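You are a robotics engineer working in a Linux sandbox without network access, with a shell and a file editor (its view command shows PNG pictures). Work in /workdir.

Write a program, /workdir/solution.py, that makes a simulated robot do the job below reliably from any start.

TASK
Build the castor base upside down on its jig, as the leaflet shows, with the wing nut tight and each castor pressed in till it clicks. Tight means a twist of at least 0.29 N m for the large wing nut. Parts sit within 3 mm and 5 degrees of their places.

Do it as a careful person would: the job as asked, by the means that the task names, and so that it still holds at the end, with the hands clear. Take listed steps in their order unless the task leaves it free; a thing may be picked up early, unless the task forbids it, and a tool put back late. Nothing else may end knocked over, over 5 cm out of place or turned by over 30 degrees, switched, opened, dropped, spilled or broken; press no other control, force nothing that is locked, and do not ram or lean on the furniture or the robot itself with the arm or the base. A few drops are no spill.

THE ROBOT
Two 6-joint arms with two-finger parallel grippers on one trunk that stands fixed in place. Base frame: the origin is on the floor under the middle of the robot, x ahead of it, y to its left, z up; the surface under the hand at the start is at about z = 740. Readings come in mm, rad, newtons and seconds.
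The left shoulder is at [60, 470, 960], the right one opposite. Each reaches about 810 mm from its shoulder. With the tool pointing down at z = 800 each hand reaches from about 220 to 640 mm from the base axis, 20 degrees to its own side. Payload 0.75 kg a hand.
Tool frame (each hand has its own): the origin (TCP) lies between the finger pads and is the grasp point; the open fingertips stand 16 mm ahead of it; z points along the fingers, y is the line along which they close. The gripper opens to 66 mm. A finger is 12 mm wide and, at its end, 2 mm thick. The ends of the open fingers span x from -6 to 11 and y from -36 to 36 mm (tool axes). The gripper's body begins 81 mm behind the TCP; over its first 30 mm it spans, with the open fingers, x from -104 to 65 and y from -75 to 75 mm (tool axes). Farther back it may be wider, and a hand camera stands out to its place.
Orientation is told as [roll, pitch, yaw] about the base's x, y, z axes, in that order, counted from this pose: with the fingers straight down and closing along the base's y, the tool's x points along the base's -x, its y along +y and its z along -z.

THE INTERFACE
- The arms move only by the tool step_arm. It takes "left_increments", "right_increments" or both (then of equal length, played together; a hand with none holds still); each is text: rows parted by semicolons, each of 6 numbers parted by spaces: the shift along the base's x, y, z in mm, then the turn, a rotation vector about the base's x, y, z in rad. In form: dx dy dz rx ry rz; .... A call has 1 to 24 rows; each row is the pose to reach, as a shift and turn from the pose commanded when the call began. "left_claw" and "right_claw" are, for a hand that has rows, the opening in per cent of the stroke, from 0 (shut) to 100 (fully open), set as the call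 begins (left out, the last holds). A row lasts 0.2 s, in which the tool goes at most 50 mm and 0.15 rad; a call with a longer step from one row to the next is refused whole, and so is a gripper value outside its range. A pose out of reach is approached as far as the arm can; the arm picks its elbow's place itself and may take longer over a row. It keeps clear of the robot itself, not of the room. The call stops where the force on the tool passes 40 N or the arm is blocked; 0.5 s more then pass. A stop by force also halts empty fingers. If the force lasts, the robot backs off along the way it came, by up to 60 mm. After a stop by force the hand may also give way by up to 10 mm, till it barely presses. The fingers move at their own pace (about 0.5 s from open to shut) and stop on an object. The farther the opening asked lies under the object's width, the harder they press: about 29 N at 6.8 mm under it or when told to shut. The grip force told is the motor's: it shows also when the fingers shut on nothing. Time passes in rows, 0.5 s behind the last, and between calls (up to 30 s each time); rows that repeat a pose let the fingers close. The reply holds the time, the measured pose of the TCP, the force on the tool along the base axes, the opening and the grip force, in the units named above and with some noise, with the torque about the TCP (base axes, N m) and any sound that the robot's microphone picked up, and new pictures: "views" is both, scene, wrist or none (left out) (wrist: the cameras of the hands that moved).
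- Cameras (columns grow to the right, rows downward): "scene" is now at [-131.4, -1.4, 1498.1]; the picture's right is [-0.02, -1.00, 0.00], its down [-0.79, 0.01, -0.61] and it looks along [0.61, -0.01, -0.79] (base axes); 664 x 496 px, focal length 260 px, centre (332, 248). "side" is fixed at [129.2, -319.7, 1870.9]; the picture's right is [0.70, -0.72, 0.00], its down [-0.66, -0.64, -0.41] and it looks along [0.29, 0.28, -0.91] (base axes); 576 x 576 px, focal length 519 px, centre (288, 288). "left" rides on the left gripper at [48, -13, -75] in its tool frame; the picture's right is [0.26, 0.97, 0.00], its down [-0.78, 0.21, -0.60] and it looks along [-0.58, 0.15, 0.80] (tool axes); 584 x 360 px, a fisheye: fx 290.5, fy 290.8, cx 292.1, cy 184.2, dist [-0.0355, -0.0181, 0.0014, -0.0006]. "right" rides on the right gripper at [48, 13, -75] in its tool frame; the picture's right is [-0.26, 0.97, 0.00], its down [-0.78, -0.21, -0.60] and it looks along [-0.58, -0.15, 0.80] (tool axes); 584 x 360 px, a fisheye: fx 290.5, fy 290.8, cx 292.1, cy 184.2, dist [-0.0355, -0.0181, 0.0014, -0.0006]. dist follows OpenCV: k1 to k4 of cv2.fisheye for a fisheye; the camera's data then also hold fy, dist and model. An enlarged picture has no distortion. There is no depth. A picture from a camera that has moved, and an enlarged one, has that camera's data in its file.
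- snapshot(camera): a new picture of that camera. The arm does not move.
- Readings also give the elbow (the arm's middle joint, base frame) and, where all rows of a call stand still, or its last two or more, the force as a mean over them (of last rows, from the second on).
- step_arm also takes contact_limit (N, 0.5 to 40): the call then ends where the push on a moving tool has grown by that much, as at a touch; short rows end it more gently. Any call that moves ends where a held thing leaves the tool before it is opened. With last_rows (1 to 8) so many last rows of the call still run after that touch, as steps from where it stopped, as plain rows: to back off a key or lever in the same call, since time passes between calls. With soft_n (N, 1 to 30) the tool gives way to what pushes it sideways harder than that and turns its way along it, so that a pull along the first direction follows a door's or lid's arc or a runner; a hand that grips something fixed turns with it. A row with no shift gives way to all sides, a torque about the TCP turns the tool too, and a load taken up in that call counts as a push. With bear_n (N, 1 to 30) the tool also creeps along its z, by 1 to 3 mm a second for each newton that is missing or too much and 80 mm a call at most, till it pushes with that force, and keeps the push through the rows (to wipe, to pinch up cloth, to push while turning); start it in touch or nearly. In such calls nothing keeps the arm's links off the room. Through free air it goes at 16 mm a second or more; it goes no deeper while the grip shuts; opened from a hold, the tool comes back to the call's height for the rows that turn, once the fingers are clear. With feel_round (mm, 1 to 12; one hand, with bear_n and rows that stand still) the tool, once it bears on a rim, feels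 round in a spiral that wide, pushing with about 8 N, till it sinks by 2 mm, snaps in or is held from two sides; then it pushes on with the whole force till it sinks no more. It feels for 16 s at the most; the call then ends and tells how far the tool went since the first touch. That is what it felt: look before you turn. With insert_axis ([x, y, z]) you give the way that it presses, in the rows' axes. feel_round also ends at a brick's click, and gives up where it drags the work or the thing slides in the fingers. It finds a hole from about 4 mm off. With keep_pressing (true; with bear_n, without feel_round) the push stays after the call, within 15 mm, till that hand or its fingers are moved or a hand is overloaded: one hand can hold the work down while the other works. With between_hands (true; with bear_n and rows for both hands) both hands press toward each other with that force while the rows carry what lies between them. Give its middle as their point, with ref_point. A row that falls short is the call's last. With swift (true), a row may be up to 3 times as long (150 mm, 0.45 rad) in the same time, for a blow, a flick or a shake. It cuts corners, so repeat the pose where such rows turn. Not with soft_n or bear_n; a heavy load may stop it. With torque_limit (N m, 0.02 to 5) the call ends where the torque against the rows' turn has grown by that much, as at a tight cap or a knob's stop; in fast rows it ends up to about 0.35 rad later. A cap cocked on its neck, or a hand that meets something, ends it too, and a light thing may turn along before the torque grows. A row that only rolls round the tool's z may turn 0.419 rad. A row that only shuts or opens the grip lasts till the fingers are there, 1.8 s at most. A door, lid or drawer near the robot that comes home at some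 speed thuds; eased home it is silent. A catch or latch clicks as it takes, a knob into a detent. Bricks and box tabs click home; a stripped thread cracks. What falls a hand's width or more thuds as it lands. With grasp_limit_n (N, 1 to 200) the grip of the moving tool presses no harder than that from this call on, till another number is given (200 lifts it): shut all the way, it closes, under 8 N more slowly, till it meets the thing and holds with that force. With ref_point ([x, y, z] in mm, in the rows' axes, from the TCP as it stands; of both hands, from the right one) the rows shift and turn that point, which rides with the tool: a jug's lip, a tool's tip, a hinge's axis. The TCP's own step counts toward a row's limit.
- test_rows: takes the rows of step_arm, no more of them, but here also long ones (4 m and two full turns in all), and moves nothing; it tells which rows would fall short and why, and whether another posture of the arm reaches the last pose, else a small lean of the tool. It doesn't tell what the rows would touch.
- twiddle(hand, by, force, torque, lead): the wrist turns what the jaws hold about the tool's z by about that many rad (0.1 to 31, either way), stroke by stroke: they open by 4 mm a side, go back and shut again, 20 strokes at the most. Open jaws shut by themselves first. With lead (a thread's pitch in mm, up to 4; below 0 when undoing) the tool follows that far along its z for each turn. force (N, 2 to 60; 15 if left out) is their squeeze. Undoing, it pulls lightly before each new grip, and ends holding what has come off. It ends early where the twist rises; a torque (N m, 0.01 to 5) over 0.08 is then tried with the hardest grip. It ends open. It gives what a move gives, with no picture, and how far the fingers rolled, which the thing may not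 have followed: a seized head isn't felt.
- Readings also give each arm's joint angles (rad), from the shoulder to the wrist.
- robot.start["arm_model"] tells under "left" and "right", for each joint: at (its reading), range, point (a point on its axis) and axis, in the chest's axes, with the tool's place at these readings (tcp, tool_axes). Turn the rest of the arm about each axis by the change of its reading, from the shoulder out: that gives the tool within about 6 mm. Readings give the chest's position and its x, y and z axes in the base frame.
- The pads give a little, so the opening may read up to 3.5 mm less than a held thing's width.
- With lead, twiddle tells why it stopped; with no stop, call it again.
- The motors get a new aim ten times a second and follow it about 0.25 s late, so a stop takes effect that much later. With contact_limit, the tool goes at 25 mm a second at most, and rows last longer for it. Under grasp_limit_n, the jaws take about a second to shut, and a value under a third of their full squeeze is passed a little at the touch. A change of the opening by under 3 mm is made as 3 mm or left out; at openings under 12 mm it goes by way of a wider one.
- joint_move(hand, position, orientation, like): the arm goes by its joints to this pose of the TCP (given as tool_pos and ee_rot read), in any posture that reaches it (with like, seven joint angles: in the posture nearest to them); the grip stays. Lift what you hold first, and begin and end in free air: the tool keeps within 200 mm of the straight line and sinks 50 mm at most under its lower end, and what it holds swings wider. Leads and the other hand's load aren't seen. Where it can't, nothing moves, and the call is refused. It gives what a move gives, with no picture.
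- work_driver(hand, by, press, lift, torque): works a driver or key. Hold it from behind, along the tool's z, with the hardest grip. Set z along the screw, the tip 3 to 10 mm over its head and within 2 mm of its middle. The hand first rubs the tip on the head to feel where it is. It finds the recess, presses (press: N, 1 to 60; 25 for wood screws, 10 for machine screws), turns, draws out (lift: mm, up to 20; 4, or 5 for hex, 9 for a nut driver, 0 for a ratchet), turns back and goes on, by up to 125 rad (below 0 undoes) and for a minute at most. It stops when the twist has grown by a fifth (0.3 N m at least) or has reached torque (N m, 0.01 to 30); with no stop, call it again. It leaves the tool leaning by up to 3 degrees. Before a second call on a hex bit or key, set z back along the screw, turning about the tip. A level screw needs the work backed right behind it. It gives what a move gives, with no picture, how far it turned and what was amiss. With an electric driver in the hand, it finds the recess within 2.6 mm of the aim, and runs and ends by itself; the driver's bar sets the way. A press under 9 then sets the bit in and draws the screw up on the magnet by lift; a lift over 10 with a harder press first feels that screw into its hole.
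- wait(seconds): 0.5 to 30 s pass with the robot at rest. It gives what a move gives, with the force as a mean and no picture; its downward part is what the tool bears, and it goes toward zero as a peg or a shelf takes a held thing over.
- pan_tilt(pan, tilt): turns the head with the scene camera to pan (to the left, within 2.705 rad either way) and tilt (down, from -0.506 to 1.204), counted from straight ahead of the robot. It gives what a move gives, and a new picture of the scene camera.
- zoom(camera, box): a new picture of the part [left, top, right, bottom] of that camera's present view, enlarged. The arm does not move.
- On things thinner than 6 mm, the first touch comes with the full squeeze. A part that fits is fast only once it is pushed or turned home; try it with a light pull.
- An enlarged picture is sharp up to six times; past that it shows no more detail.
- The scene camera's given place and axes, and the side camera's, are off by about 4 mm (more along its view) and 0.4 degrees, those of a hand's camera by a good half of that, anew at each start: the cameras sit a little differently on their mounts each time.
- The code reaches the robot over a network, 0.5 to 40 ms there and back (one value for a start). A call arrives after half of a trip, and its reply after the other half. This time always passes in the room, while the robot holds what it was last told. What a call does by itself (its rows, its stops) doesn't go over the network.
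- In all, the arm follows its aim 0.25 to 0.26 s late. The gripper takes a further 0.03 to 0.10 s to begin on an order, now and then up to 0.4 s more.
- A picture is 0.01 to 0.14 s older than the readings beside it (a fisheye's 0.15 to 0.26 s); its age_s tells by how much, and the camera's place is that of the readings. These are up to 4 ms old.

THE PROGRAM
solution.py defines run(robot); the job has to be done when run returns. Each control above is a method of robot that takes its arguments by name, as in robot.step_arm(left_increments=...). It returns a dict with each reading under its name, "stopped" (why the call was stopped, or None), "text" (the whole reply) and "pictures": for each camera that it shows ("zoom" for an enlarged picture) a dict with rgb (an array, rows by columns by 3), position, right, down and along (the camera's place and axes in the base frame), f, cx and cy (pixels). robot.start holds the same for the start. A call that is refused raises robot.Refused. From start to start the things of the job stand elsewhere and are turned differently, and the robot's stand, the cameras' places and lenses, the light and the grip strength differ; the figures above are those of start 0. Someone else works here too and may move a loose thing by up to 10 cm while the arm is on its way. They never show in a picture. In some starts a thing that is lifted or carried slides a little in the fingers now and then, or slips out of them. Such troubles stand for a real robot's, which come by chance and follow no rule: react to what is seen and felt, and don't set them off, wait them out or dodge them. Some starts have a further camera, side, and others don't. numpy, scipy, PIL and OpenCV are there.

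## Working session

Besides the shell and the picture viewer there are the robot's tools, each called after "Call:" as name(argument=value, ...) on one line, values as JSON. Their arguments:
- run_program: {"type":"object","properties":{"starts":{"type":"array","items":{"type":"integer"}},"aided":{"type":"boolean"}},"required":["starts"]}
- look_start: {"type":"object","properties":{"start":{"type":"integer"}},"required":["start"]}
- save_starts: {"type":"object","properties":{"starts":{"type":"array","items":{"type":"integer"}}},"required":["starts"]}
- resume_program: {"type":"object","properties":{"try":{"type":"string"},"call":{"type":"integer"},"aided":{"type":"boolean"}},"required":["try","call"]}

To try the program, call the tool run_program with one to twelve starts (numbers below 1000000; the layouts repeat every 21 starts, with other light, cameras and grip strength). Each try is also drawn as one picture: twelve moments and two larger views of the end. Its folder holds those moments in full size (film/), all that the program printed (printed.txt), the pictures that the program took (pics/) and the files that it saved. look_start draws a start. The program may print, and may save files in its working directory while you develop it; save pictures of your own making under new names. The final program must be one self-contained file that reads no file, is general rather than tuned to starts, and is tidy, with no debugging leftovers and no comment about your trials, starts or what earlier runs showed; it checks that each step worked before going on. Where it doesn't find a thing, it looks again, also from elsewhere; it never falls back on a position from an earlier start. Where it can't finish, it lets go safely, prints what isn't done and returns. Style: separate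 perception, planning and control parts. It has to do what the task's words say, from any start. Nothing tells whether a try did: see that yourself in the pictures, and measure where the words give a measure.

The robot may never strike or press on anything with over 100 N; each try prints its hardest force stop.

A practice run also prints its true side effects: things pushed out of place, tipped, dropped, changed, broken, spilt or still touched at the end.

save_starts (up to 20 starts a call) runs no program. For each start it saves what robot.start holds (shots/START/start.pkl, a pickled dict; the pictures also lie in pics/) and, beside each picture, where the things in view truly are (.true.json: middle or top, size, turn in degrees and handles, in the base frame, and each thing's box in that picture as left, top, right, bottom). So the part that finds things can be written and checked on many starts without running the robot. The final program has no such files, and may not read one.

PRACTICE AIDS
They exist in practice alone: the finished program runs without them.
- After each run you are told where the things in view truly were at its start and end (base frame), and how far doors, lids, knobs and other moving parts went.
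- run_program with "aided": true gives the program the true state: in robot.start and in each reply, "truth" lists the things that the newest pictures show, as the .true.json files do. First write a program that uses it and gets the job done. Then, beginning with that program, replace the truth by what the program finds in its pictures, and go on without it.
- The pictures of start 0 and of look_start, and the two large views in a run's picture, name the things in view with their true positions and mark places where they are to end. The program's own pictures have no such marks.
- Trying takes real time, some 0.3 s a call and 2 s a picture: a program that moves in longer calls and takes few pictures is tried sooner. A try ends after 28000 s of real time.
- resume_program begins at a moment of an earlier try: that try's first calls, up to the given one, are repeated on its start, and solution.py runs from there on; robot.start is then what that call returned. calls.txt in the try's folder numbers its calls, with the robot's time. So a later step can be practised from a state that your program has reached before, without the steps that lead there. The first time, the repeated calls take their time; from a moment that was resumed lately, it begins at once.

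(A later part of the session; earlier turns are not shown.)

```bash
cd /workdir; cat src/00_head.py src/10_shape.py src/11_parts.py src/12_fittings.py
```

```text
"""Builds the five-legged castor base upside down on its jig, in the leaflet's order.

Parts of the program: geometry, part models, perception, planning, control and the job itself.
Lengths are in mm and angles in rad; a pose is a 4 x 4 matrix in the robot's base frame.
"""
import contextlib
import dataclasses
import functools
import itertools
import math

import cv2
import numpy as np
from scipy.spatial import ConvexHull, KDTree
from scipy.spatial.transform import Rotation

# ======================================================================================
# Geometry
# ======================================================================================

EX, EY, EZ = np.eye(3)
DEG = math.pi / 180
DOWN = np.diag([-1.0, 1.0, -1.0])       # the tool's axes with the fingers straight down


def unit(v):
    v = np.asarray(v, float)
    return v / np.maximum(np.linalg.norm(v, axis=-1, keepdims=True), 1e-12)


def norm(v):
    return float(np.linalg.norm(v))


def wrap(angle):
    return (angle + math.pi) % (2 * math.pi) - math.pi


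def rot(vector):
    """The rotation matrix of a rotation vector."""
    return cv2.Rodrigues(np.array(vector, float))[0]


def rotvec(matrix):
    return Rotation.from_matrix(matrix[:3, :3]).as_rotvec()


def frame(rotation=np.eye(3), at=(0, 0, 0)):
    """A pose, or a stack of poses for a stack of rotations or places."""
    pose = np.zeros(np.broadcast_shapes(np.shape(rotation)[:-2], np.shape(at)[:-1]) + (4, 4))
    pose[..., :3, :3], pose[..., :3, 3], pose[..., 3, 3] = rotation, at, 1
    return pose


def shift(*xyz):
    return frame(at=xyz[0] if len(xyz) == 1 else xyz)


def turn(axis, angle):
    """The turn about an axis by an angle, or a stack of turns for an array of angles."""
    cross, angle = np.cross(np.eye(3), axis), np.asarray(angle)[..., None, None]
    return frame(np.eye(3) + np.sin(angle) * cross + (1 - np.cos(angle)) * (cross @ cross))


def inverse(pose):
    axes = np.swapaxes(pose[..., :3, :3], -1, -2)
    return frame(axes, -(axes @ pose[..., :3, 3:])[..., 0])


def apply(pose, points):
    """Points as they lie at a pose, or at each of a stack of poses."""
    turned = np.asarray(points, float) @ np.swapaxes(pose[..., :3, :3], -1, -2)
    return turned + (pose[..., None, :3, 3] if turned.ndim >= pose.ndim > 2 else pose[..., :3, 3])


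def turned_about(pose, point, axis, angle):
    """The pose, turned about an axis through a point; both are given in the base frame."""
    return shift(point) @ turn(axis, angle) @ shift(-np.asarray(point)) @ pose


def raised(pose, height):
    return shift(0, 0, height) @ pose


def lean(pose):
    """The angle between a pose's z and the vertical."""
    return angle_between(pose[:3, 2], EZ)


def heading(vector):
    return math.atan2(vector[1], vector[0])


def angle_between(a, b):
    return math.acos(float(np.clip(unit(a) @ unit(b), -1, 1)))


def swing(a, b):
    """The smallest rotation that takes direction a to direction b."""
    return rot(unit(np.cross(a, b)) * angle_between(a, b))


def twist(step):
    """The pose that a shift and a rotation vector (six numbers) stand for."""
    return frame(rot(step[3:]), step[:3])


def untwist(pose):
    return np.r_[pose[:3, 3], rotvec(pose)]


def difference(goal, pose):
    """The shift and rotation vector, along the base's axes, from pose to goal."""
    return np.r_[goal[:3, 3] - pose[:3, 3], rotvec(goal[:3, :3] @ pose[:3, :3].T)]


def stepped(pose, step):
    """The pose after a shift and a turn about its origin, both along the base's axes."""
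    return frame(rot(step[3:]) @ pose[:3, :3], pose[:3, 3] + step[:3])


def blend(a, b, share):
    return stepped(a, difference(b, a) * share)


# ======================================================================================
# Part models
# ======================================================================================

class Solid:
    """A convex piece of a thing."""

    def __init__(self, points):
        points = np.asarray(points, float)
        hull = ConvexHull(points)
        self.points = points[hull.vertices]
        self.planes = np.unique(hull.equations.round(5), axis=0)
        self.centre = (self.points.min(0) + self.points.max(0)) / 2
        self.radius = float(np.linalg.norm(self.points - self.centre, axis=1).max())


class Shape:
    """A rigid thing: its sharp edges and round walls for the eye, and its convex pieces."""

    def __init__(self, step=2.0, name="thing"):
        self.step, self.name = step, name
        self.edges = np.zeros((0, 12))      # place, tangent and the normals of the two faces
        self.walls = np.zeros((0, 9))       # place on the axis, axis, radius, its slope, spare
        self.solids = []
        self.sketches = {}                  # samples of the edges in sight, by way of looking

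    def points(self):
        return np.vstack([solid.points for solid in self.solids])

    def cloud(self):
        """Some two hundred points all over it."""
        points = np.r_[self.points, self.edges[:, :3]]
        return points[::1 + len(points) // 200]

    def middle(self):
        return (self.points.min(0) + self.points.max(0)) / 2

    def radius(self):
        return float(np.linalg.norm(self.points - self.middle, axis=1).max())

    def corners(self, margin):
        return np.array(list(itertools.product(*zip(self.points.min(0) - margin,
                                                    self.points.max(0) + margin))))

    def line(self, a, b, normal_a, normal_b):
        a, b = np.array(a, float), np.array(b, float)
        count = max(1, round(norm(b - a) / self.step + 0.013))
        places = a + np.outer((np.arange(count) + 0.5) / count, b - a)
        rest = np.r_[unit(b - a), unit(normal_a), unit(normal_b)]
        self.edges = np.vstack([self.edges, np.c_[places, np.tile(rest, (count, 1))]])

    def outline(self, corners, z, facing=1, closed=True):
        """The level edges of an anticlockwise outline; z may be one height for each corner."""
        corners = np.c_[corners, np.broadcast_to(z, len(corners))]
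        for a, b in list(zip(corners, np.roll(corners, -1, 0)))[:None if closed else -1]:
            self.line(a, b, facing * EZ, np.cross(b - a, EZ))

    def upright(self, before, corner, after, low, high):
        """The upright edge at a corner of an anticlockwise outline."""
        a, b, c = (np.r_[p, 0.0] for p in (before, corner, after))
        self.line(b + low * EZ, b + high * EZ, np.cross(b - a, EZ), np.cross(c - b, EZ))

    def ring(self, radius, z, facing=1, outward=1, base=np.eye(4), arc=(0, 2 * math.pi)):
        count = max(3, round(radius * (arc[1] - arc[0]) / self.step + 0.013))
        angles = arc[0] + (np.arange(count) + 0.5) / count * (arc[1] - arc[0])
        radial = np.c_[np.cos(angles), np.sin(angles), 0 * angles]
        axes = base[:3, :3].T
        rows = np.c_[apply(base, radial * radius + z * EZ), np.cross(EZ, radial) @ axes,
                     np.tile(facing * EZ @ axes, (count, 1)), outward * radial @ axes]
        self.edges = np.vstack([self.edges, rows])

    def wall(self, radius, low, high, base=np.eye(4), top_radius=None):
        """A round wall, seen by its two outlines."""
        slope = 0 if top_radius is None else (top_radius - radius) / (high - low)
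        count = max(1, round((high - low) / self.step + 0.013))
        rise = (np.arange(count) + 0.5) / count * (high - low)
        rows = np.c_[apply(base, np.outer(low + rise, EZ)), np.tile(base[:3, 2], (count, 1)),
                     radius + slope * rise, np.full(count, slope), np.zeros(count)]
        self.walls = np.vstack([self.walls, rows])

    def drum(self, radius, low, high, base=np.eye(4), top_radius=None, sides=16):
        angles = np.arange(sides) * 2 * math.pi / sides
        circle = np.c_[np.cos(angles), np.sin(angles), 0 * angles]
        points = np.r_[circle * radius + low * EZ, circle * (top_radius or radius) + high * EZ]
        self.solids.append(Solid(apply(base, points)))

    def block(self, xs, ys, zs, base=np.eye(4)):
        self.solids.append(Solid(apply(base, list(itertools.product(xs, ys, zs)))))

    def board(self, half_length, half_width, low, high, base=np.eye(4)):
        """A plain block with its edges."""
        corners = np.array([(1, 1), (-1, 1), (-1, -1), (1, -1)]) * [half_length, half_width]
        corners += base[:2, 3]
        self.outline(corners, high)
        self.outline(corners, low, -1)
        self.block((-half_length, half_length), (-half_width, half_width), (low, high), base)

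    def facing(self, eye):
        """The edge samples that face an eye in the thing's frame: places, tangents, numbers."""
        sight = unit(eye - self.edges[:, :3])
        front = np.maximum((sight * self.edges[:, 6:9]).sum(1), (sight * self.edges[:, 9:]).sum(1))
        keep = np.flatnonzero(front > 0.05)
        places, tangents, numbers = [self.edges[keep, :3]], [self.edges[keep, 3:6]], [keep]
        if len(self.walls):
            centre, axis = self.walls[:, :3], self.walls[:, 3:6]
            radius, slope = self.walls[:, 6:7], self.walls[:, 7:8]
            rise = ((eye - centre) * axis).sum(1, keepdims=True)
            across = eye - centre - rise * axis
            cosine = (radius + slope * rise) / np.linalg.norm(across, axis=1, keepdims=True)
            keep = np.flatnonzero(abs(cosine[:, 0]) < 0.9)
            sine = np.sqrt(np.maximum(1 - cosine ** 2, 0))
            for k, side in enumerate((1, -1)):
                radial = unit(across) * cosine + side * sine * np.cross(axis, unit(across))
                places.append((centre + radial * radius)[keep])
                tangents.append(unit(axis + radial * slope)[keep])
                numbers.append(keep + len(self.edges) + k * len(self.walls))
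        return np.vstack(places), np.vstack(tangents), np.concatenate(numbers)


TABLE = 740.0                               # the work top's height
HUB_TOP, STUD_TOP, JIG_FLOOR, SLOT_FLOOR = 62.0, 89.0, 12.0, 22.0       # above the work top
SLOT_ANGLES = [k * 72 * DEG for k in (0, 1, -1, 2, -2)]


def hub_shape():
    """The hub on its jig. Origin: on the work top under the stud; x: along one slot."""
    hub = Shape(2.5, "hub")
    radius, back, front, wide, neck = 57.9, 33.25, 47.0, 15.93, 8.93
    mouth, gap = math.sqrt(radius ** 2 - neck ** 2), math.asin(neck / radius)
    slot = np.array([(mouth - 2, -neck - 10), (mouth, -neck), (front, -neck), (front, -wide),
                     (back, -wide), (back, wide), (front, wide), (front, neck), (mouth, neck),
                     (mouth - 2, neck + 10)])
    for angle in SLOT_ANGLES:
        corners = slot @ rot(EZ * angle)[:2, :2].T
        hub.outline(corners[1:-1], HUB_TOP, closed=False)
        hub.ring(radius, HUB_TOP, arc=(angle + gap, angle + 72 * DEG - gap))
        hub.upright(*corners[:3], SLOT_FLOOR, HUB_TOP)
        hub.upright(*corners[-3:], SLOT_FLOOR, HUB_TOP)
    hub.ring(radius, JIG_FLOOR, facing=-1)
    hub.wall(radius, JIG_FLOOR, HUB_TOP)
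    hub.drum(radius - 0.5, 0, HUB_TOP, sides=25)
    hub.wall(4.85, HUB_TOP + 1, STUD_TOP - 1.5)
    hub.ring(4.0, STUD_TOP)
    hub.drum(4.9, HUB_TOP, STUD_TOP)
    hub.step = 7.0
    hub.ring(213.7, 21.7)
    hub.ring(172.4, 21.7, outward=-1)
    hub.ring(172.4, JIG_FLOOR, facing=-1, outward=-1)
    hub.ring(215.6, 0, facing=-1)
    return hub


def finger_shape(side):
    """One finger, in the tool's axes, where it stands when the gripper is shut."""
    finger = Shape(1.5)
    near, far, heel, apex, knee, back, ridge = np.array(
        [(8.5, 0.35, 16.65), (-0.95, 0, 15.85), (-22.2, 5.75, -45), (2.3, 1.65, 0),
         (10.35, 5.4, -40), (8.5, 1.9, 16.65), (18.45, 20.15, -30)]) * [1, side, 1]
    for a, b in ((near, far), (far, heel), (apex, knee), (back, ridge)):
        finger.line(a, b, -side * EY, -side * EY)
    root = np.array([(27, 6, -45), (27, 20, -45), (-22, 20, -45), (-1, 2, 16)]) * [1, side, 1]
    finger.solids.append(Solid([near, far, heel, back, ridge, *root]))
    return finger


PAD = np.array([3.8, 0.0, 12.0])            # where the fingers bear on a thing, in the tool's frame
TIP = np.array([3.8, 0.0, 16.2])
FINGERS = {side: finger_shape(side) for side in (1, -1)}
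HUB = hub_shape()


LEG_SEAT, SOCKET, SOCKET_TOP = 122.5, 72.0, 38.4    # a leg's middle from the stud; along and up a leg


def leg_shape():
    """A leg. Origin: the middle of its underside; x: from the T-shaped head to the socket."""
    leg = Shape(2.0, "leg")
    half = [(59, 13.08, 27.6), (-63.03, 18.03, 40), (-63.03, 8.6, 40), (-75.83, 8.6, 40),
            (-75.83, 15.47, 40), (-89, 15.47, 40)]
    corners = np.array(half + [(x, -y, z) for x, y, z in half[::-1]])
    leg.outline(corners[:, :2], corners[:, 2], closed=False)
    leg.outline(corners[:, :2], 3.8, -1, closed=False)
    for k in (1, 4, 5, 6, 7, 10):
        leg.upright(*corners[k - 1:k + 2, :2], 3.8, 40)
    near, far, mirror = np.array([-59.8, 14.7, 39.7]), np.array([56, 10.0, 27.9]), [1, -1, 1]
    for a, b in ((near, far), (near * mirror, far * mirror), (near, near * mirror)):
        leg.line(a, b, EZ, EZ)
    socket = shift(SOCKET, 0, 0)
    leg.ring(16.93, SOCKET_TOP, base=socket)
    leg.ring(9.45, SOCKET_TOP, outward=-1, base=socket)
    leg.ring(16.93, 3.8, -1, base=socket, arc=(-2.3, 2.3))
    leg.wall(16.93, 3.8, SOCKET_TOP, socket)
    leg.drum(16.93, 0, SOCKET_TOP, socket)
    leg.block((-89, -75.83), (-15.47, 15.47), (0, 40))
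    leg.block((-75.83, -63.03), (-8.6, 8.6), (0, 40))
    leg.solids.append(Solid([(x, y * side, z * up) for x, y, z in half[:2]
                             for side in (1, -1) for up in (0, 1)]))
    return leg


STEM, AXLE = 21.3, np.array([14.1, 0.0, 29.0])      # a castor's stem length and its axle's middle


def castor_shape():
    """A castor. Origin: on the stem, under its collar; z: away from the stem's tip; y: the axle."""
    castor = Shape(1.5, "castor")
    castor.wall(5.02, 1.6 - STEM, 0)
    castor.ring(3.4, -STEM, -1)
    castor.ring(5.02, 1.6 - STEM, -1)
    castor.drum(5.02, 1 - STEM, 0, sides=10)
    castor.ring(8.0, 0, -1)
    castor.ring(8.0, 1.7)
    castor.wall(8.4, 2.2, 14)
    castor.drum(8.2, 0, 25, sides=12)
    for side in (1, -1):
        wheel = shift(AXLE) @ turn(EX, -side * math.pi / 2)
        castor.ring(16.07, 21.2, base=wheel)
        castor.ring(20, 19.56, base=wheel)
        castor.ring(20, 10, -1, base=wheel)
        castor.wall(20, 10, 19.56, wheel)
        castor.ring(22.7, 5.45, base=wheel, arc=sorted((-0.25 * side, 1.6 * side)))
        castor.drum(20, 10, 19.56, wheel, sides=20)
        castor.drum(20, 19.56, 21.2, wheel, 18.5, sides=12)
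    arc = np.linspace(-0.25, 1.8, 8)
    hood = np.r_[np.c_[np.cos(arc), 0 * arc, -np.sin(arc)] * 22.7, [[0, 0, 5]]] + AXLE
    castor.solids.append(Solid(np.r_[hood + 5.45 * EY, hood - 5.45 * EY]))
    return castor


BUSH_TOP, FLANGE = 25.0, 2.7


def bush_shape():
    """A bush. Origin: the middle of its narrow end; z: toward the flange."""
    bush = Shape(1.3, "bush")
    bush.ring(12.5, BUSH_TOP)
    bush.ring(12.5, BUSH_TOP - FLANGE, -1)
    bush.drum(12.5, BUSH_TOP - FLANGE, BUSH_TOP, sides=20)
    bush.ring(6.5, BUSH_TOP, outward=-1)
    bush.wall(8.02, 1.8, BUSH_TOP - FLANGE)
    bush.ring(8.02, 1.8, -1)
    bush.ring(5.3, 0, -1, outward=-1)
    bush.drum(8.02, 0.3, BUSH_TOP - FLANGE)
    return bush


def nut_shape():
    """The wing nut. Origin: the middle of its seat; x: along the wings."""
    nut = Shape(1.3, "wing nut")
    nut.ring(11.5, 14.15)
    nut.ring(5.3, 14.15, outward=-1)
    nut.wall(11.5, 0, 14.15)
    nut.ring(11.5, 0, -1)
    nut.drum(11.5, 0, 14.15)
    wing = [(9.6, 2.8), (19.2, 6.2), (24.8, 16), (24, 24.7), (16.4, 24.85), (8, 12.6)]
    for side in (1, -1):
        nut.solids.append(Solid([(x * side, y, z) for x, z in wing for y in (2.33, -2.33)]))
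        for ((x0, z0), (x1, z1)), y in itertools.product(zip(wing, wing[1:]), (2.33, -2.33)):
            nut.line((x0 * side, y, z0), (x1 * side, y, z1), ((z1 - z0) * side, 0, x0 - x1), (0, y, 0))
    return nut


WASHER_TOP, WASHER_REST = 2.5, 22.3                 # its thickness, and its height on its stand


def washer_shape():
    washer = Shape(1.5, "washer")
    washer.ring(15, WASHER_TOP)
    washer.ring(15, 0, -1)
    washer.ring(5.3, WASHER_TOP, outward=-1)
    for k in range(6):
        washer.block((5.3, 14), (-5.3, 5.3), (0, WASHER_TOP), turn(EZ, k * math.pi / 3))
    return washer


def stand_shape():
    """The washer's stand."""
    stand = Shape(2.0, "stand")
    stand.board(21.85, 21.85, 0, 11.75)
    stand.wall(11.5, 11.75, WASHER_REST)
    stand.drum(11.5, 11.75, WASHER_REST)
    stand.ring(4.6, 30.3)
    stand.drum(4.6, WASHER_REST, 30.3, sides=10)
    return stand


def peg_board_shape():
    board = Shape(4.0, "peg board")
    board.board(135.4, 21.85, 0, 11.7)
    for k in range(-2, 3):
        board.ring(4.6, 21.4, base=shift(55.2 * k, 0, 0))
        board.drum(4.6, 11.7, 21.4, shift(55.2 * k, 0, 0), sides=8)
    return board


def rack_shape():
    rack = Shape(4.0, "rack")
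    rack.board(165.6, 28, 0, 11.5)
    rack.board(150.8, 16, 11.5, 35)
    for k in range(-2, 3):
        rack.ring(5.6, 35, outward=-1, base=shift(66.3 * k, 0, 0))
    return rack


def jig_shape():
    """The jig's floor and rim as an obstacle; its edges are part of the hub's shape."""
    jig = Shape()
    jig.drum(215.6, 0, JIG_FLOOR, sides=40)
    for k in range(24):
        jig.block((172.4, 213.7), (-26, 26), (0, 21.7), turn(EZ, k * 15 * DEG))
    return jig


def leaflet_shape():
    """The leaflet, which leans back on its prop. Origin: the middle of its foot; x: away from the reader."""
    leaflet = Shape(6.0, "leaflet")
    corners, normal = np.array([(0, 211, 0), (147, 211, 259), (147, -211, 259), (0, -211, 0)]), (-259, 0, 147)
    for a, b in zip(corners, np.roll(corners, -1, 0)):
        leaflet.line(a, b, normal, normal)
    leaflet.solids.append(Solid([*corners, (195, 211, 0), (195, -211, 0)]))
    return leaflet


DISC_TOP = 16.0


def disc_shape():
    """The clamp disc. Origin: the middle of its flat side; z: toward the boss."""
    disc = Shape(2.5, "clamp disc")
    disc.ring(52, 3.8)
    disc.ring(52, 0, -1)
    disc.drum(52, 0, 3.8, sides=32)
    disc.step = 1.5
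    disc.ring(20, DISC_TOP)
    disc.ring(20, 3.8, -1)
    disc.wall(20, 3.8, DISC_TOP)
    disc.drum(20, 3.8, DISC_TOP, sides=24)
    disc.ring(5.4, DISC_TOP, outward=-1)
    return disc


LEG, CASTOR, BUSH, NUT = leg_shape(), castor_shape(), bush_shape(), nut_shape()
WASHER, STAND, DISC = washer_shape(), stand_shape(), disc_shape()
PEG_BOARD, RACK, JIG, LEAFLET = peg_board_shape(), rack_shape(), jig_shape(), leaflet_shape()


@dataclasses.dataclass
class Fitting:
    """How a kind of part goes in. Heights are those of the part over its seat."""

    count: int
    seat: np.ndarray            # in the frame of its support
    support: Shape
    entry: float                # where its leading end meets the mouth
    end: float                  # where the hand takes it before letting go
    play: float                 # how far off the middle its leading end may be at the mouth
    tip: tuple = (0, 0, 0)      # the leading end, in the part's frame
    spins: int = 24             # in how many turns about its z it may be offered


FITTINGS = {                    # in the leaflet's order
    LEG: Fitting(5, shift(LEG_SEAT, 0, SLOT_FLOOR), HUB, 40, -5, 0.5, tip=(-82, 0, 0), spins=1),
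    DISC: Fitting(1, shift(0, 0, HUB_TOP), HUB, STUD_TOP - HUB_TOP, -3, 0.7),
    WASHER: Fitting(1, shift(0, 0, HUB_TOP + DISC_TOP), HUB, STUD_TOP - HUB_TOP - DISC_TOP, 5.5, 0.7),
    NUT: Fitting(1, shift(0, 0, STUD_TOP - 1.5), HUB, 2, -4, 0.6),
    BUSH: Fitting(5, shift(SOCKET, 0, SOCKET_TOP + FLANGE - BUSH_TOP), LEG, BUSH_TOP - FLANGE, 6, 0.8),
    CASTOR: Fitting(5, shift(SOCKET, 0, SOCKET_TOP + FLANGE), LEG, STEM, 0, 0.7, tip=(0, 0, -STEM))}


def support_pose(shape, slot):
    """The frame, in the hub's, that the seat of a part in one of the five slots is given in."""
    station = turn(EZ, slot * 72 * DEG)
    return station @ FITTINGS[LEG].seat if FITTINGS[shape].support is LEG else station


def seat_pose(shape, slot):
    return support_pose(shape, slot) @ FITTINGS[shape].seat
```

```bash
cd /workdir; cat src/30_kin.py src/31_space.py
```

```text
# ======================================================================================
# Planning
# ======================================================================================

class Chain:
    """The kinematics of one arm: waist, shoulder, elbow, forearm roll, wrist pitch and roll.

    Joint angles are always the ones that the motors read; offsets and base say how the arm truly
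    stands. The wrist is kept bent to one side, since the arm gets stuck where it is straight.
    Most methods take stacks of angles or poses as well.
    """

    UPPER, FORE, HAND = np.array([59.55, 0.0, 300.0]), 300.0, 199.75
    JOINTS = [0, 1, 3, 4, 5, 6]             # the readings have a seventh, unused, joint
    AXES = np.array([EZ, EY, EY, EZ, EY, EZ])
    CROSS = np.cross(np.eye(3), AXES[:, None])
    SPARE = np.array([0.05, 0.05, 0.25, 0.3, 0.05, 0.12])       # what a plan leaves of each range
    STIFFNESS = np.array([50, 300, 300, 12.5, 115, 8.4])       # N m for each rad

    def __init__(self, model, chest):
        self.shoulder = np.array(chest, float).round() + model["point"][1]
        self.outward = np.sign(self.shoulder[1])
        self.signs = np.where(self.AXES[:, 2] > 0, model["axis"][0][2], 1.0)
        self.low, self.high = np.array(model["range"])[self.JOINTS].T + [[0.06], [-0.06]]
        self.low[2], self.low[4] = 0.3, 0.25
        self.offsets, self.base = np.zeros(6), np.eye(4)

    def links(self, q):
        """The rotation after each joint, and the places of the elbow, the wrist and the TCP."""
        angles = (q * self.signs)[..., None, None]
        own = np.eye(3) + np.sin(angles) * self.CROSS + (1 - np.cos(angles)) * (self.CROSS @ self.CROSS)
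        turns = list(itertools.accumulate(np.moveaxis(own, -3, 0), np.matmul))
        elbow = self.shoulder + turns[1] @ self.UPPER
        wrist = elbow + turns[2][..., 2] * self.FORE
        return turns, elbow, wrist, wrist + turns[5][..., 2] * self.HAND

    def reading(self, q):
        """The pose that the robot reads at these joint angles."""
        turns, _, _, tcp = self.links(q)
        return frame(turns[5], tcp)

    def forward(self, q):
        """The true pose at these joint angles."""
        return self.base @ self.reading(q + self.offsets)

    def jacobian(self, q):
        turns, elbow, wrist, tcp = self.links(q)
        axes = np.einsum("jab,jb->ja", np.array(turns), self.AXES) * self.signs[:, None]
        return np.c_[np.cross(axes, tcp - np.array([self.shoulder] * 2 + [elbow] + [wrist] * 3)), axes].T

    def angles(self, reading):
        """The joint angles, elbow up, at which the robot reads a pose; stretched if it is too far."""
        wrist = reading[..., :3, 3] - reading[..., :3, 2] * self.HAND - self.shoulder
        (x, y, z), upper = np.moveaxis(wrist, -1, 0), norm(self.UPPER)
        cosine = (x * x + y * y + z * z - upper ** 2 - self.FORE ** 2) / (2 * upper * self.FORE)
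        bend, crank = np.arccos(np.clip(cosine, -1, 1)), math.atan2(self.UPPER[0], self.UPPER[2])
        waist = np.arctan2(y, x)
        slope = np.arctan2(np.hypot(x, y), z) - np.arctan2(np.sin(bend), upper / self.FORE + np.cos(bend))
        rest = turn(EY, -slope - bend) @ turn(EZ, -waist) @ reading
        return self.signs * np.stack([
            waist, slope - crank, bend + crank, np.arctan2(rest[..., 1, 2], rest[..., 0, 2]),
            np.arccos(np.clip(rest[..., 2, 2], -1, 1)), np.arctan2(rest[..., 2, 1], -rest[..., 2, 0])], -1)

    def solve(self, pose):
        """The joint angles for a true pose, whether they are within the ranges or not."""
        return self.angles(inverse(self.base) @ pose) - self.offsets

    def allows(self, q, spare=0.0):
        return ((q > self.low + spare) & (q < self.high - spare)).all(-1)

    def strain(self, q):
        """How ill a posture suits fine work: stretched, twisted or near the end of a range."""
        room = np.minimum(q - self.low, self.high - q)
        cost = ((np.maximum(0.9 - q[..., 2], 0) / 0.2) ** 2 + (q[..., 3] / 2.2) ** 2
                + (np.maximum(0.7 - q[..., 4], 0) / 0.3) ** 2
                + ((np.maximum(0.25 - room[..., 4:], 0) / 0.2) ** 2).sum(-1))
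        return np.where(self.allows(q, self.SPARE), cost, np.inf)


def box_points(xs, ys, zs):
    """Points on the faces of a box."""
    grid = np.array(list(itertools.product(
        *(np.linspace(low, high, 2 + (high - low) // 20) for low, high in (xs, ys, zs)))))
    return grid[((grid == grid.min(0)) | (grid == grid.max(0))).any(1)]


FINGER_POINTS = np.array([
    (x, y, TIP[2] - back) for back in (0, 3, 6, 10, 15, 21, 28, 36, 46, 61, 78)
    for x in np.linspace(-1.5 - 0.35 * min(back, 61), 9 + 0.3 * min(back, 61), 3 + back // 20)
    for y in (0.1 * min(back, 61), min(2 + 0.39 * back, 23))])
PALM_POINTS = np.vstack([           # of the right hand: its rail, its two cameras and its wrist
    box_points((-28, 28), (-80, 80), (-112, -75)), box_points((39, 69), (-1, 29), (-98, -67)),
    box_points((-110, -57), (-27, 27), (-138, -92)), box_points((-42, 42), (-42, 42), (-240, -170))[::2]])


def hand_points(chain, *openings):
    """Points all over a hand, in the tool's frame, with the fingers at each of some openings."""
    fingers = [(FINGER_POINTS + EY * opening / 2) * [1, side, 1] for opening in openings for side in (1, -1)]
    return np.vstack([PALM_POINTS * [1, -chain.outward, 1], *fingers])


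def look_pose(tool):
    """Where the hand's camera has a good view of what the tool is to grip."""
    return tool @ shift(10, 0, -65)


def view_pose(arm, point, side, rise, distance, roll=0.0):
    """The tool's pose for a wide view of a point: from so far to the side of the arm's own way to it."""
    sight = np.array([-math.sin(22 * DEG), 0, math.cos(22 * DEG)])
    axes = (rot(EZ * (heading(point - arm.chain.shoulder) + side * DEG)) @ rot(EY * (rise - 68) * DEG)
            @ DOWN @ rot(EZ * roll * DEG))
    return frame(axes, point - axes @ (arm.mount[:3, 3] + sight * distance))


def park_pose(chain):
    """Where a hand is out of the other's way and out of the head's view."""
    return frame(rot(EZ * 0.3 * chain.outward) @ DOWN, (330, 550 * chain.outward, 1080))


class Space:
    """The free room over the work top. What is free at a pose is free all the way up from it."""

    PRICES = {0: 4.0, 2: 2.0, 4: 0.8, 8: 0.25, 12: 0.0}     # of a hand with so many mm round it
    MARGIN, GAP = 12, 20                                    # beside and under a hand on its way
    DETOURS = sorted(itertools.product(np.arange(0, 0.9, 0.04), (0, 0.2, 0.45, 0.7)),
                     key=lambda detour: detour[0] + 0.3 * detour[1])

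    def __init__(self, scene, without=(), assembly=True):
        bodies = scene.loose + scene.fixtures + (scene.assembly() if assembly else [])
        self.relief = Relief([body for body in bodies if body not in without], scene.ground)
        self.maps = {}

    def heights(self, margin):
        if margin not in self.maps:
            self.maps[margin] = self.relief.widened(margin)
        return self.maps[margin]

    def clearance(self, poses, points, margin=MARGIN):
        """How high some points, at each pose, are over whatever is near them."""
        world = apply(poses, points)
        return (world[..., 2] - self.heights(margin)[Relief.cells(world)]).min(-1)

    def crowding(self, poses, points):
        """The price of each pose for the narrowness round some points; infinite where they hit."""
        prices = np.full(len(poses), np.inf)
        for first in range(0, len(poses), 1000):
            world = apply(poses[first:first + 1000], points)
            cells = np.ravel_multi_index(Relief.cells(world), Relief.SIZE)
            for margin, price in self.PRICES.items():
                room = (world[..., 2] - self.heights(margin).take(cells)).min(1)
                prices[first:first + 1000][room > margin / 4] = price
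        return prices

    def rate(self, chain, tools, openings, widths):
        """The cost of gripping or letting go at each of some tool poses, coming from above."""
        steep = -tools[:, 2, 2]
        costs = np.where((steep > 0.45) & (abs(tools[:, 2, 1]) < 0.3), 1 - steep, np.inf)
        able = np.flatnonzero(np.isfinite(costs))
        q = chain.solve(tools[able])
        costs[able] += chain.strain(q)
        for other in (raised(tools[able], 70), look_pose(tools[able])):
            near = chain.solve(other)
            costs[able[~chain.allows(near, 0.04) | (abs(near - q).max(1) > 0.8)]] = np.inf
        jaws = np.broadcast_to(np.c_[openings, widths], (len(tools), 2))
        for pair in np.unique(jaws[np.isfinite(costs)], axis=0):
            able = np.isfinite(costs) & (jaws == pair).all(1)
            costs[able] += self.crowding(tools[able], hand_points(chain, *pair))
        return costs

    def above(self, pose, points):
        """The pose, raised till the points are well clear of everything."""
        return raised(pose, float(np.clip(self.GAP - self.clearance(pose, points), 0, 110)))

    def climb(self, chain, q, points):
        """The joint angles on the way up from q, as far as is needed and within reach."""
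        pose, path = chain.forward(q), [q]
        rise = self.above(pose, points)[2, 3] - pose[2, 3]
        for height in np.linspace(0, rise, 1 + math.ceil((rise - 2) / 28))[1:]:
            higher = chain.solve(raised(pose, height))
            if not chain.allows(higher) or abs(higher - path[-1]).max() > 0.6:
                break
            path.append(higher)
        return path

    def route(self, chain, start, end, points):
        """Joint angles from start to end: up, across as low as is safe, and down; or None."""
        up, down = self.climb(chain, start, points), self.climb(chain, end, points)
        ends = np.array([up[-1], down[-1]])
        for margin in (self.MARGIN, 4, 0):
            least = min(self.GAP - 6, self.clearance(chain.forward(ends), points, margin).min() - 4)
            for lift, fold in self.DETOURS if least > 0 else ():
                path = self.arch(chain, *ends, np.array([0, -lift, fold, 0, 0, 0]))
                if (chain.allows(path[1:-1], -0.05).all()
                        and self.clearance(chain.forward(path), points, margin).min() > least):
                    return [*up[1:], *path[3::3], *down[-2::-1]]
        return None

    @staticmethod
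    def arch(chain, start, end, bulge):
        """Joint angles from start to end, with a bulge between: three for each row of a move."""
        def sampled(count):
            share = np.linspace(0, 1, count + 1)[:, None]
            return start + (end - start) * share + bulge * np.minimum(4 * np.minimum(share, 1 - share), 1)
        coarse = sampled(8)
        poses = chain.reading(coarse)
        steps = np.array([difference(a, b) for a, b in zip(poses[1:], poses)])
        rows = max(np.linalg.norm(steps[:, :3], axis=1).max() / 40, abs(np.diff(coarse, axis=0)).max() / 0.22,
                   np.linalg.norm(steps[:, 3:], axis=1).max() / 0.125) * 8
        return sampled(3 * max(1, math.ceil(rows)))
```

```bash
cd /workdir; cat src/32_grips.py src/33_plan.py
```

```text
NEVER = math.inf


def fan(point, closings, approach, tilts, width, room, cost=0.0, seating=lambda axes: NEVER, presses=False):
    """Grips on a point: closing along each of some lines, coming in at each tilt about that line.

    room is how much wider than the part the fingers open; seating gives, for the tool's axes in
    the part's frame, what it costs more to put the part in with that grip.
    """
    for closing, tilt, side in itertools.product(closings, tilts, (1, -1)):
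        along = rot(np.asarray(closing) * tilt * DEG) @ approach
        axes = np.c_[np.cross(side * closing, along), side * closing, along]
        yield frame(axes, point - axes @ PAD), width, min(width + room, 66), cost, seating(axes), presses


def spokes(angles, axis=EZ, first=EY):
    return [rot(axis * angle * DEG) @ first for angle in angles]


def from_above(extra=0.0, camera_on_top=0.4):
    """A seating cost that favours the hand's camera looking in under the part."""
    return lambda axes: extra + (axes[2, 0] > 0.05) * camera_on_top if axes[2, 2] < -0.6 else NEVER


class Grips:
    """The ways to hold a kind of part; each field has an entry for each grip."""

    def __init__(self, *fans):
        fields = map(np.array, zip(*itertools.chain(*fans)))
        self.poses, self.widths, self.openings, self.costs, self.seating, self.presses = fields

    def rate(self, space, chain, poses, among=None):
        """The cost of each grip (columns) on a part at each of some poses (rows)."""
        among = np.ones(len(self.poses), bool) if among is None else among
        costs = np.full((len(poses), len(among)), NEVER)
        tools = (poses[:, None] @ self.poses[among]).reshape(-1, 4, 4)
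        jaws = (np.tile(field[among], len(poses)) for field in (self.openings, self.widths))
        costs[:, among] = space.rate(chain, tools, *jaws).reshape(len(poses), -1)
        return costs


def leg_grips():
    def head_in_sight(extra):
        return lambda axes: extra + 1.5 * axes[0, 2] ** 2 if axes[0, 0] > 0 else NEVER
    tilts = range(-35, 36, 7)
    for room, cost in ((22, 0), (12, 0.7)):
        yield fan((-45, 0, 24), [EY], -EZ, tilts, 34.6, room, cost, head_in_sight(0))
        yield fan((-20, 0, 22), [EY], -EZ, tilts, 32.6, room, cost, head_in_sight(0.6))
        yield fan((8, 0, 20), [EY], -EZ, tilts, 30.3, room, cost)
        yield fan((SOCKET, 0, 26), spokes((-30, 0, 30)), -EZ, range(-30, 31, 15), 33.9, room, cost + 1.5)


def castor_grips():
    def stem_in_sight(extra):
        return lambda axes: extra if axes[2, 0] < 0 else NEVER
    for side in (1, -1):
        for tilt, extra in ((28, 1.0), (35, 0), (40, 0.1), (45, 0.4)):      # the fork: firm enough to press
            yield fan(AXLE - 2 * EZ, [EX], side * EY, [-side * tilt], 44.4, 20, 0, stem_in_sight(extra), True)
        yield fan(AXLE - 2 * EZ, [EX], side * EY, -side * np.arange(-30, 16, 15), 44.4, 20)
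        yield fan(AXLE - side * 15.5 * EY, spokes(range(0, 180, 15), EY, EX), side * EY,
                  range(-60, 61, 15), 40, 16)                               # a wheel's tread
    yield fan(AXLE, [EY], -EZ, range(0, 360, 15), 42.4, 18, 0,              # the wheels' faces
              lambda axes: 5 + (axes[0, 0] > 0) if axes[2, 2] < -0.7 else NEVER)


def bush_grips():
    around = spokes(range(0, 180, 15))
    yield fan((0, 0, 23.5), around, -EZ, range(-48, 49, 12), 25, 17, 0, from_above())
    yield fan((0, 0, 23.5), around, -EZ, range(-36, 37, 18), 25, 8, 0.7, from_above())
    yield fan((0, 0, 23.5), around, -EZ, (-80, -64, 64, 80), 25, 17, 0.3)
    yield fan((0, 0, 9), around, EZ, (-50, -35, 0, 35, 50), 16, 20, 0.5)


def nut_grips():
    for room, cost in ((20, 0), (10, 0.7)):
        yield fan((0, 0, 9), spokes((-15, 0, 15)), -EZ, range(-40, 41, 8), 23, room, cost, from_above())
        yield fan((0, 0, 9), spokes((-30, 30)), -EZ, range(-24, 25, 8), 23, room, cost + 0.2, from_above())
    yield fan((0, 0, 19), [EX], -EZ, range(0, 360, 12), 49.6, 16, 1.0, from_above(1.0))
    for x in (-19, 19):                 # one wing, where there is no room for more
        yield fan((x, 0, 20), [EY], -EZ, range(-45, 46, 15), 4.7, 10, 2.0)


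def washer_grips():
    around = spokes(range(0, 180, 15))
    yield fan((0, 0, 1.5), around, -EZ, range(-32, 33, 8), 30, 18, 0, from_above())
    for tilt in range(-32, 33, 8):      # for a washer that lies flat: with the fingertips just clear
        height = 4.3 * math.cos(tilt * DEG) + 5.3 * abs(math.sin(tilt * DEG)) + 0.3
        yield fan((0, 0, height), around, -EZ, [tilt], 30, 18, 1.5, from_above())


GRIPS = {
    LEG: Grips(*leg_grips()), CASTOR: Grips(*castor_grips()), BUSH: Grips(*bush_grips()),
    NUT: Grips(*nut_grips()), WASHER: Grips(*washer_grips()),
    DISC: Grips(fan((0, 0, 12), spokes(range(0, 180, 15)), -EZ, range(-48, 49, 6), 40, 18, 0,
                    from_above(camera_on_top=3)))}


@dataclasses.dataclass
class Move:
    """Taking a loose part: to its seat, or to a staging place if there is one."""

    cost: float
    arm: "Arm"
    body: Body
    onward: np.ndarray          # for each grip, the cost of going on with it
    staging: "Staging" = None


class Staging:
    """The free places where a part may be put down, and the cost of going on from each."""

    PENALTY = 4.0               # for each time that a part is put down and taken again

    def __init__(self, scene, arms, body, finish):
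        """finish has, for each arm, the cost of seating the part with each grip."""
        space, grips = Space(scene, [body]), GRIPS[body.shape]
        self.poses, self.costs = self.places(scene, space, arms, body)
        rates = {arm: grips.rate(space, arm.chain, self.poses) for arm in arms}
        self.onward = {arm: np.full(len(grips.poses), NEVER) for arm in arms}
        self.values = self.costs
        for _ in range(2 if len(self.poses) else 0):
            self.values = self.costs + self.PENALTY + np.min([
                (rates[arm] + grips.costs + np.minimum(finish[arm], self.onward[arm])).min(1)
                for arm in arms], 0)
            self.onward = {arm: (rates[arm] + self.values[:, None]).min(0) for arm in arms}

    @staticmethod
    def places(scene, space, arms, body):
        """Some poses of the part on the bare work top, and what each costs for lack of room."""
        shape, grid = body.shape, Relief.grid()
        free = Relief.within(scene.top, 25) & (space.relief.height < TABLE + 1)
        room = cv2.distanceTransform(free.astype(np.uint8), cv2.DIST_L2, 5) * Relief.CELL
        spots = []
        for arm in arms:
            reach = np.linalg.norm((grid - arm.chain.shoulder)[..., :2], axis=-1)
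            merit = np.minimum(room, shape.radius + 60) - 0.25 * np.maximum(abs(reach - 410) - 70, 0)
            merit[(room < min(shape.radius, 30) + 8) | (reach > 680)] = -np.inf
            for _ in range(4):
                if np.isfinite(merit.max()):
                    spots.append(grid[np.unravel_index(merit.argmax(), merit.shape)])
                    merit[np.linalg.norm(grid - spots[-1], axis=-1) < 70] = -np.inf
        rests = resting(shape, [*STAGING_UPS[shape], body.pose[2, :3]], 18)
        extra = np.where(np.arange(len(rests)) < len(rests) - 18, 0.0, 3.0)
        poses = (shift(np.reshape(spots, (-1, 1, 3))) @ rests).reshape(-1, 4, 4)
        poses[:, :2, 3] -= (poses[:, :3, :3] @ shape.middle)[:, :2]
        least = room[Relief.cells(apply(poses, shape.cloud))].min(1)
        costs = np.tile(extra, len(spots)) + np.maximum(45 - least, 0) / 25
        return poses[least > 8], costs[least > 8]

    def best(self, space, arm, load):
        """The place for a part as it is held, or None."""
        costs = np.minimum(self.values, self.costs + 30) + space.rate(arm.chain, self.poses @ inverse(load.held), load.opening, load.width)
        return self.poses[costs.argmin()] if np.isfinite(costs).any() else None


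STAGING_UPS = {LEG: [EZ], DISC: [EZ], WASHER: [EZ], NUT: [EZ], BUSH: [EZ, (1, 0, 0.2)], CASTOR: [EY, -EY]}


class Planner:
    """Chooses the part, the arm, the grip and the seat, and how to turn the hub for them."""

    STEP = 6 * DEG              # of the hub's turns

    def __init__(self, scene, arms):
        self.scene, self.arms = scene, arms
        self.sectors = {}
        self.tried = []         # the tool's pose at each grip that has not led to its end
        self.hints = []         # where parts were last seen that have gone from there

    def seats(self, shape):
        """The slot and the pose of each way in which a part may go into an empty seat."""
        spins = FITTINGS[shape].spins
        pairs = list(itertools.product(self.scene.empty(shape), turn(EZ, np.arange(spins) * 2 * math.pi / spins)))
        return ([slot for slot, _ in pairs],
                np.array([self.scene.hub.pose @ seat_pose(shape, slot) @ spin for slot, spin in pairs]))

    def seating_costs(self, space, arm, shape, seats):
        """The cost of each seat (rows) with each grip, and of the pressing that may be left to do."""
        grips = GRIPS[shape]
        costs = grips.seating + grips.rate(space, arm.chain, raised(seats, max(FITTINGS[shape].end, 0)),
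                                           np.isfinite(grips.seating))
        left = costs[:, grips.presses].min(1) if grips.presses.any() else np.zeros(len(seats))
        return costs + np.where(grips.presses, 0, left[:, None]), left

    def seat_for(self, arm, load):
        """The best slot and pose for a part as it is held, or None."""
        space, (slots, seats) = Space(self.scene), self.seats(load.shape)
        tools = raised(seats, max(FITTINGS[load.shape].end, 0)) @ inverse(load.held)
        costs = space.rate(arm.chain, tools, load.opening, load.width)
        if not load.presses:
            costs += self.seating_costs(space, arm, load.shape, seats)[1]
        costs += 0.05 * abs(arm.chain.solve(tools) - arm.q).max(1)
        return (slots[costs.argmin()], seats[costs.argmin()]) if np.isfinite(costs).any() else None

    def taking_costs(self, body, arms, without=()):
        """For each arm, the cost of each grip on a loose part."""
        space, grips = Space(self.scene, [body, *without]), GRIPS[body.shape]
        costs, tools = grips.costs.astype(float), body.pose @ grips.poses
        for tool in self.tried:
            relative = inverse(tool) @ tools
            costs += 1.5 * ((np.linalg.norm(relative[:, :3, 3], axis=1) < 12) & (np.trace(relative, 0, 1, 2) > 3.85))
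        return {arm: costs + grips.rate(space, arm.chain, body.pose[None])[0] for arm in arms}

    def grip_for(self, move, nearness):
        """The number of the best grip for a move, or None; nearness favours the present posture."""
        arm = move.arm
        costs = self.taking_costs(move.body, [arm])[arm] + move.onward
        looks = arm.chain.solve(look_pose(move.body.pose @ GRIPS[move.body.shape].poses))
        costs += nearness * np.linalg.norm(looks - arm.q, axis=1)
        return costs.argmin() if np.isfinite(costs).any() else None

    def fitting_move(self, bodies):
        """The best next move toward seating one of some loose parts of a kind, or None."""
        shape, space = bodies[0].shape, Space(self.scene)
        seats = self.seats(shape)[1]
        finish = {arm: self.seating_costs(space, arm, shape, seats)[0].min(0) for arm in self.arms}
        taking = {body: self.taking_costs(body, self.arms) for body in bodies if not self.scene.lying_on(body)}
        moves = [Move((costs[arm] + finish[arm]).min(), arm, body, finish[arm])
                 for body, costs in taking.items() for arm in self.arms]
        for body in sorted(taking, key=lambda body: min(costs.min() for costs in taking[body].values())):
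            if not any(move.cost < Staging.PENALTY + 2 or move.staging for move in moves):
                moves += self.staging_moves(body, finish)
        moves = [move for move in moves if move.cost < NEVER]
        return min(moves, key=lambda move: move.cost) if moves else self.freeing_move(bodies)

    def staging(self, body, finish=None):
        return Staging(self.scene, self.arms, body, finish or dict.fromkeys(self.arms, GRIPS[body.shape].seating))

    def staging_moves(self, body, finish=None):
        staging, taking = self.staging(body, finish), self.taking_costs(body, self.arms)
        moves = [Move((taking[arm] + staging.onward[arm]).min(), arm, body, staging.onward[arm], staging)
                 for arm in self.arms]
        return [move for move in moves if move.cost < NEVER]

    def clearing_move(self, body):
        """The best move that puts a part down elsewhere, where it is easy to take again; or None."""
        moves = [] if self.scene.lying_on(body) else self.staging_moves(body)
        return min(moves, key=lambda move: move.cost) if moves else None

    def freeing_move(self, bodies):
        """A move that takes away what lies on one of some parts or keeps the fingers off it."""
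        for body in bodies:
            near = [other for other in self.scene.loose if other is not body
                    and norm(other.centre - body.centre) < other.shape.radius + body.shape.radius + 40]
            gains = {other: min(costs.min() for costs in self.taking_costs(body, self.arms, [other]).values())
                     for other in near}
            for other in self.scene.lying_on(body) or sorted(near, key=gains.get):
                if move := self.clearing_move(other):
                    return move
        return None

    def search_points(self):
        """The places to look at closely for a part that is missing, the likeliest first."""
        yield from self.hints[::-1][:2]
        places = [self.scene.centre + (x, y, 0) for y in range(-520, 521, 173) for x in (-170, 20, 190)]
        inside = Relief.within(self.scene.top, 0) & (self.scene.tall < TABLE + 100)
        last = self.hints[-1] if self.hints else self.scene.centre
        yield from sorted((place for place in places if inside[Relief.cells(place)]), key=lambda place: norm(place - last))

    def sector(self, arm, shape):
        """An arm's strain at a seat, for each STEP of the seat's direction from the hub."""
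        if (arm, shape) not in self.sectors:
            grips, fitting = GRIPS[shape], FITTINGS[shape]
            good = grips.seating < 0.5
            spins = turn(EZ, np.arange(0, fitting.spins, 2) * 2 * math.pi / fitting.spins)
            tools = seat_pose(shape, 0) @ spins[:, None] @ grips.poses[good]
            costs = grips.seating[good] + 1 + tools[..., 2, 2]
            self.sectors[arm, shape] = np.array([
                (costs + arm.chain.strain(arm.chain.solve(shift(self.scene.centre) @ turn(EZ, angle) @ tools))).min()
                for angle in np.arange(0, 2 * math.pi - 0.01, self.STEP)])
        return self.sectors[arm, shape]

    def hub_turn(self, bodies):
        """How far to turn the hub so that empty seats for these parts come within easy reach."""
        shape, scene = bodies[0].shape, self.scene
        if FITTINGS[shape].count == 1 or len(scene.empty(LEG)) == FITTINGS[LEG].count:
            return 0.0
        arm = min(self.arms, key=lambda arm: min(norm(body.centre - arm.chain.shoulder) for body in bodies))
        sector = self.sector(arm, shape)
        turns = np.arange(-30, 31) * self.STEP
        angles = heading(scene.hub.pose[:, 0]) + turns[:, None] + np.array(scene.empty(shape)) * 72 * DEG
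        excess = np.interp(angles, np.arange(len(sector)) * self.STEP, np.minimum(sector - sector.min(), 9),
                           period=2 * math.pi)
        if excess[turns == 0].min() < 1.0:
            return 0.0
        merit = (np.clip(1.6 - excess, 0, None) * (excess < 0.8)).sum(1) - 0.25 * abs(turns)
        merit -= 0.08 * abs(wrap(scene.turned + turns))
        for way in (1, -1):
            push = self.push(way * math.pi)
            merit -= np.where(turns * way > (abs(push.angle) if push else 0), 0.7 if push else NEVER, 0)
        return turns[merit.argmax()]

    def push(self, angle):
        """The fingertip's push on a leg that turns the hub by as much of an angle as it can; or None."""
        scene, way = self.scene, np.sign(angle)
        turns = turn(EZ, np.linspace(0, angle, 2 + int(abs(angle) / self.STEP)))
        pushes = []
        for arm, (shape, slot), radius, tilt, roll in itertools.product(
                self.arms, scene.fitted, (165, 120), (0, 15, 30), (0, math.pi)):
            if shape is LEG:
                axes = rot(EY * tilt * DEG) @ DOWN @ rot(EZ * roll)
                flank = 18.03 - (radius - 59.5) * 0.0406 + 4.5 + (165 - radius) * 0.03
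                tool = turn(EZ, slot * 72 * DEG) @ frame(axes, [radius, -way * flank, 36] - axes @ TIP)
                path = scene.hub.pose @ turns @ tool
                start = shift(scene.hub.pose[:3, :3] @ rot(EZ * slot * 72 * DEG) @ EY * -way * 17) @ path[0]
                q = arm.chain.solve(np.r_[[raised(start, 80)], path])
                jumps = abs(np.diff(q, axis=0)).max(1) > 0.7
                costs = np.maximum.accumulate(np.where(jumps, NEVER, arm.chain.strain(q[1:])))
                count = (costs < 2.5).sum() * arm.chain.allows(q[0])
                if count >= min(4, len(turns)):
                    done = angle * (count - 1) / (len(turns) - 1)
                    pushes.append(Push(costs[count - 1] * 0.1 + (165 - radius) / 200 - abs(done),
                                       arm, slot, done, start, path[:count]))
        space, bare = Space(scene), Space(scene, assembly=False)
        for push in sorted(pushes, key=lambda push: push.cost):
            points = hand_points(push.arm.chain, 0)
            if (space.crowding(push.start[None], points)[0] < 1 and space.crowding(push.path[:1], points[points[:, 2] < -12])[0] < 3
                    and bare.crowding(push.path, points).max() < 3):
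                return push
        return None

    def fork(self):
        """The arm and the least tilt with which it reaches the nut at ease."""
        for tilt in np.arange(8, 40) * DEG:
            for arm in self.arms:
                fork = Fork(arm, self.scene.centre, tilt)
                q = arm.chain.solve(np.array([fork.pose(STUD_TOP), fork.pose(STUD_TOP + 40)]))
                if q[0, 2] > 0.7 and arm.chain.allows(q).all():
                    return fork
        return None

    def brace(self, fork):
        """The other arm, a slot and a grip on its leg's end, well clear of the fork; or None."""
        arm = next(arm for arm in self.arms if arm is not fork.arm)
        swept = apply(fork.pose(STUD_TOP + 10) @ turn(EZ, np.arange(18) * 20 * DEG), hand_points(fork.arm.chain, 66))
        tree, points, options = KDTree(swept.reshape(-1, 3)), hand_points(arm.chain, 60), []
        grips = Grips(fan((SOCKET - 2, 0, 22), spokes((-20, 0, 20)), -EZ, range(-40, 41, 8), 33.9, 26))
        for slot in range(FITTINGS[LEG].count):
            leg = self.scene.hub.pose @ seat_pose(LEG, slot)
            costs = grips.rate(Space(self.scene, assembly=False), arm.chain, leg[None])[0]
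            for cost, grip in zip(costs, grips.poses):
                if cost < NEVER and (gap := tree.query(apply(leg @ grip, points))[0].min()) > 20:
                    options.append((cost + max(70 - gap, 0) / 15, slot, grip))
        return (arm, *min(options, key=lambda option: option[0])[1:]) if options else None


@dataclasses.dataclass
class Push:
    """Turning the hub by an angle, with shut fingers on the side of the leg in a slot."""

    cost: float
    arm: "Arm"
    slot: int
    angle: float
    start: np.ndarray           # the tool's pose a little off the leg
    path: np.ndarray


@dataclasses.dataclass
class Fork:
    """An arm that turns the nut with its fingers astride it, by rolling its tilted hand."""

    arm: "Arm"
    centre: np.ndarray
    tilt: float

    def pose(self, height):
        """The tool's pose, unrolled, with the fingertips about this high over the work top."""
        away = heading(self.centre - self.arm.chain.shoulder)
        axes = rot(EZ * away) @ rot(-EY * self.tilt) @ DOWN
        return frame(axes, self.centre + (height + 5) * EZ - axes[:, 2] * (TIP[2] - 5 / math.cos(self.tilt)))

    def roll_for(self, nut):
        """The roll to start a stroke from: with the fingers square to the wings."""
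        rolls = np.arange(-2.9, 0.3, 0.02)
        closing = (self.pose(0) @ turn(EZ, rolls))[:, :3, 1]
        return rolls[abs(closing @ nut[:3, 0]).argmin()]
```

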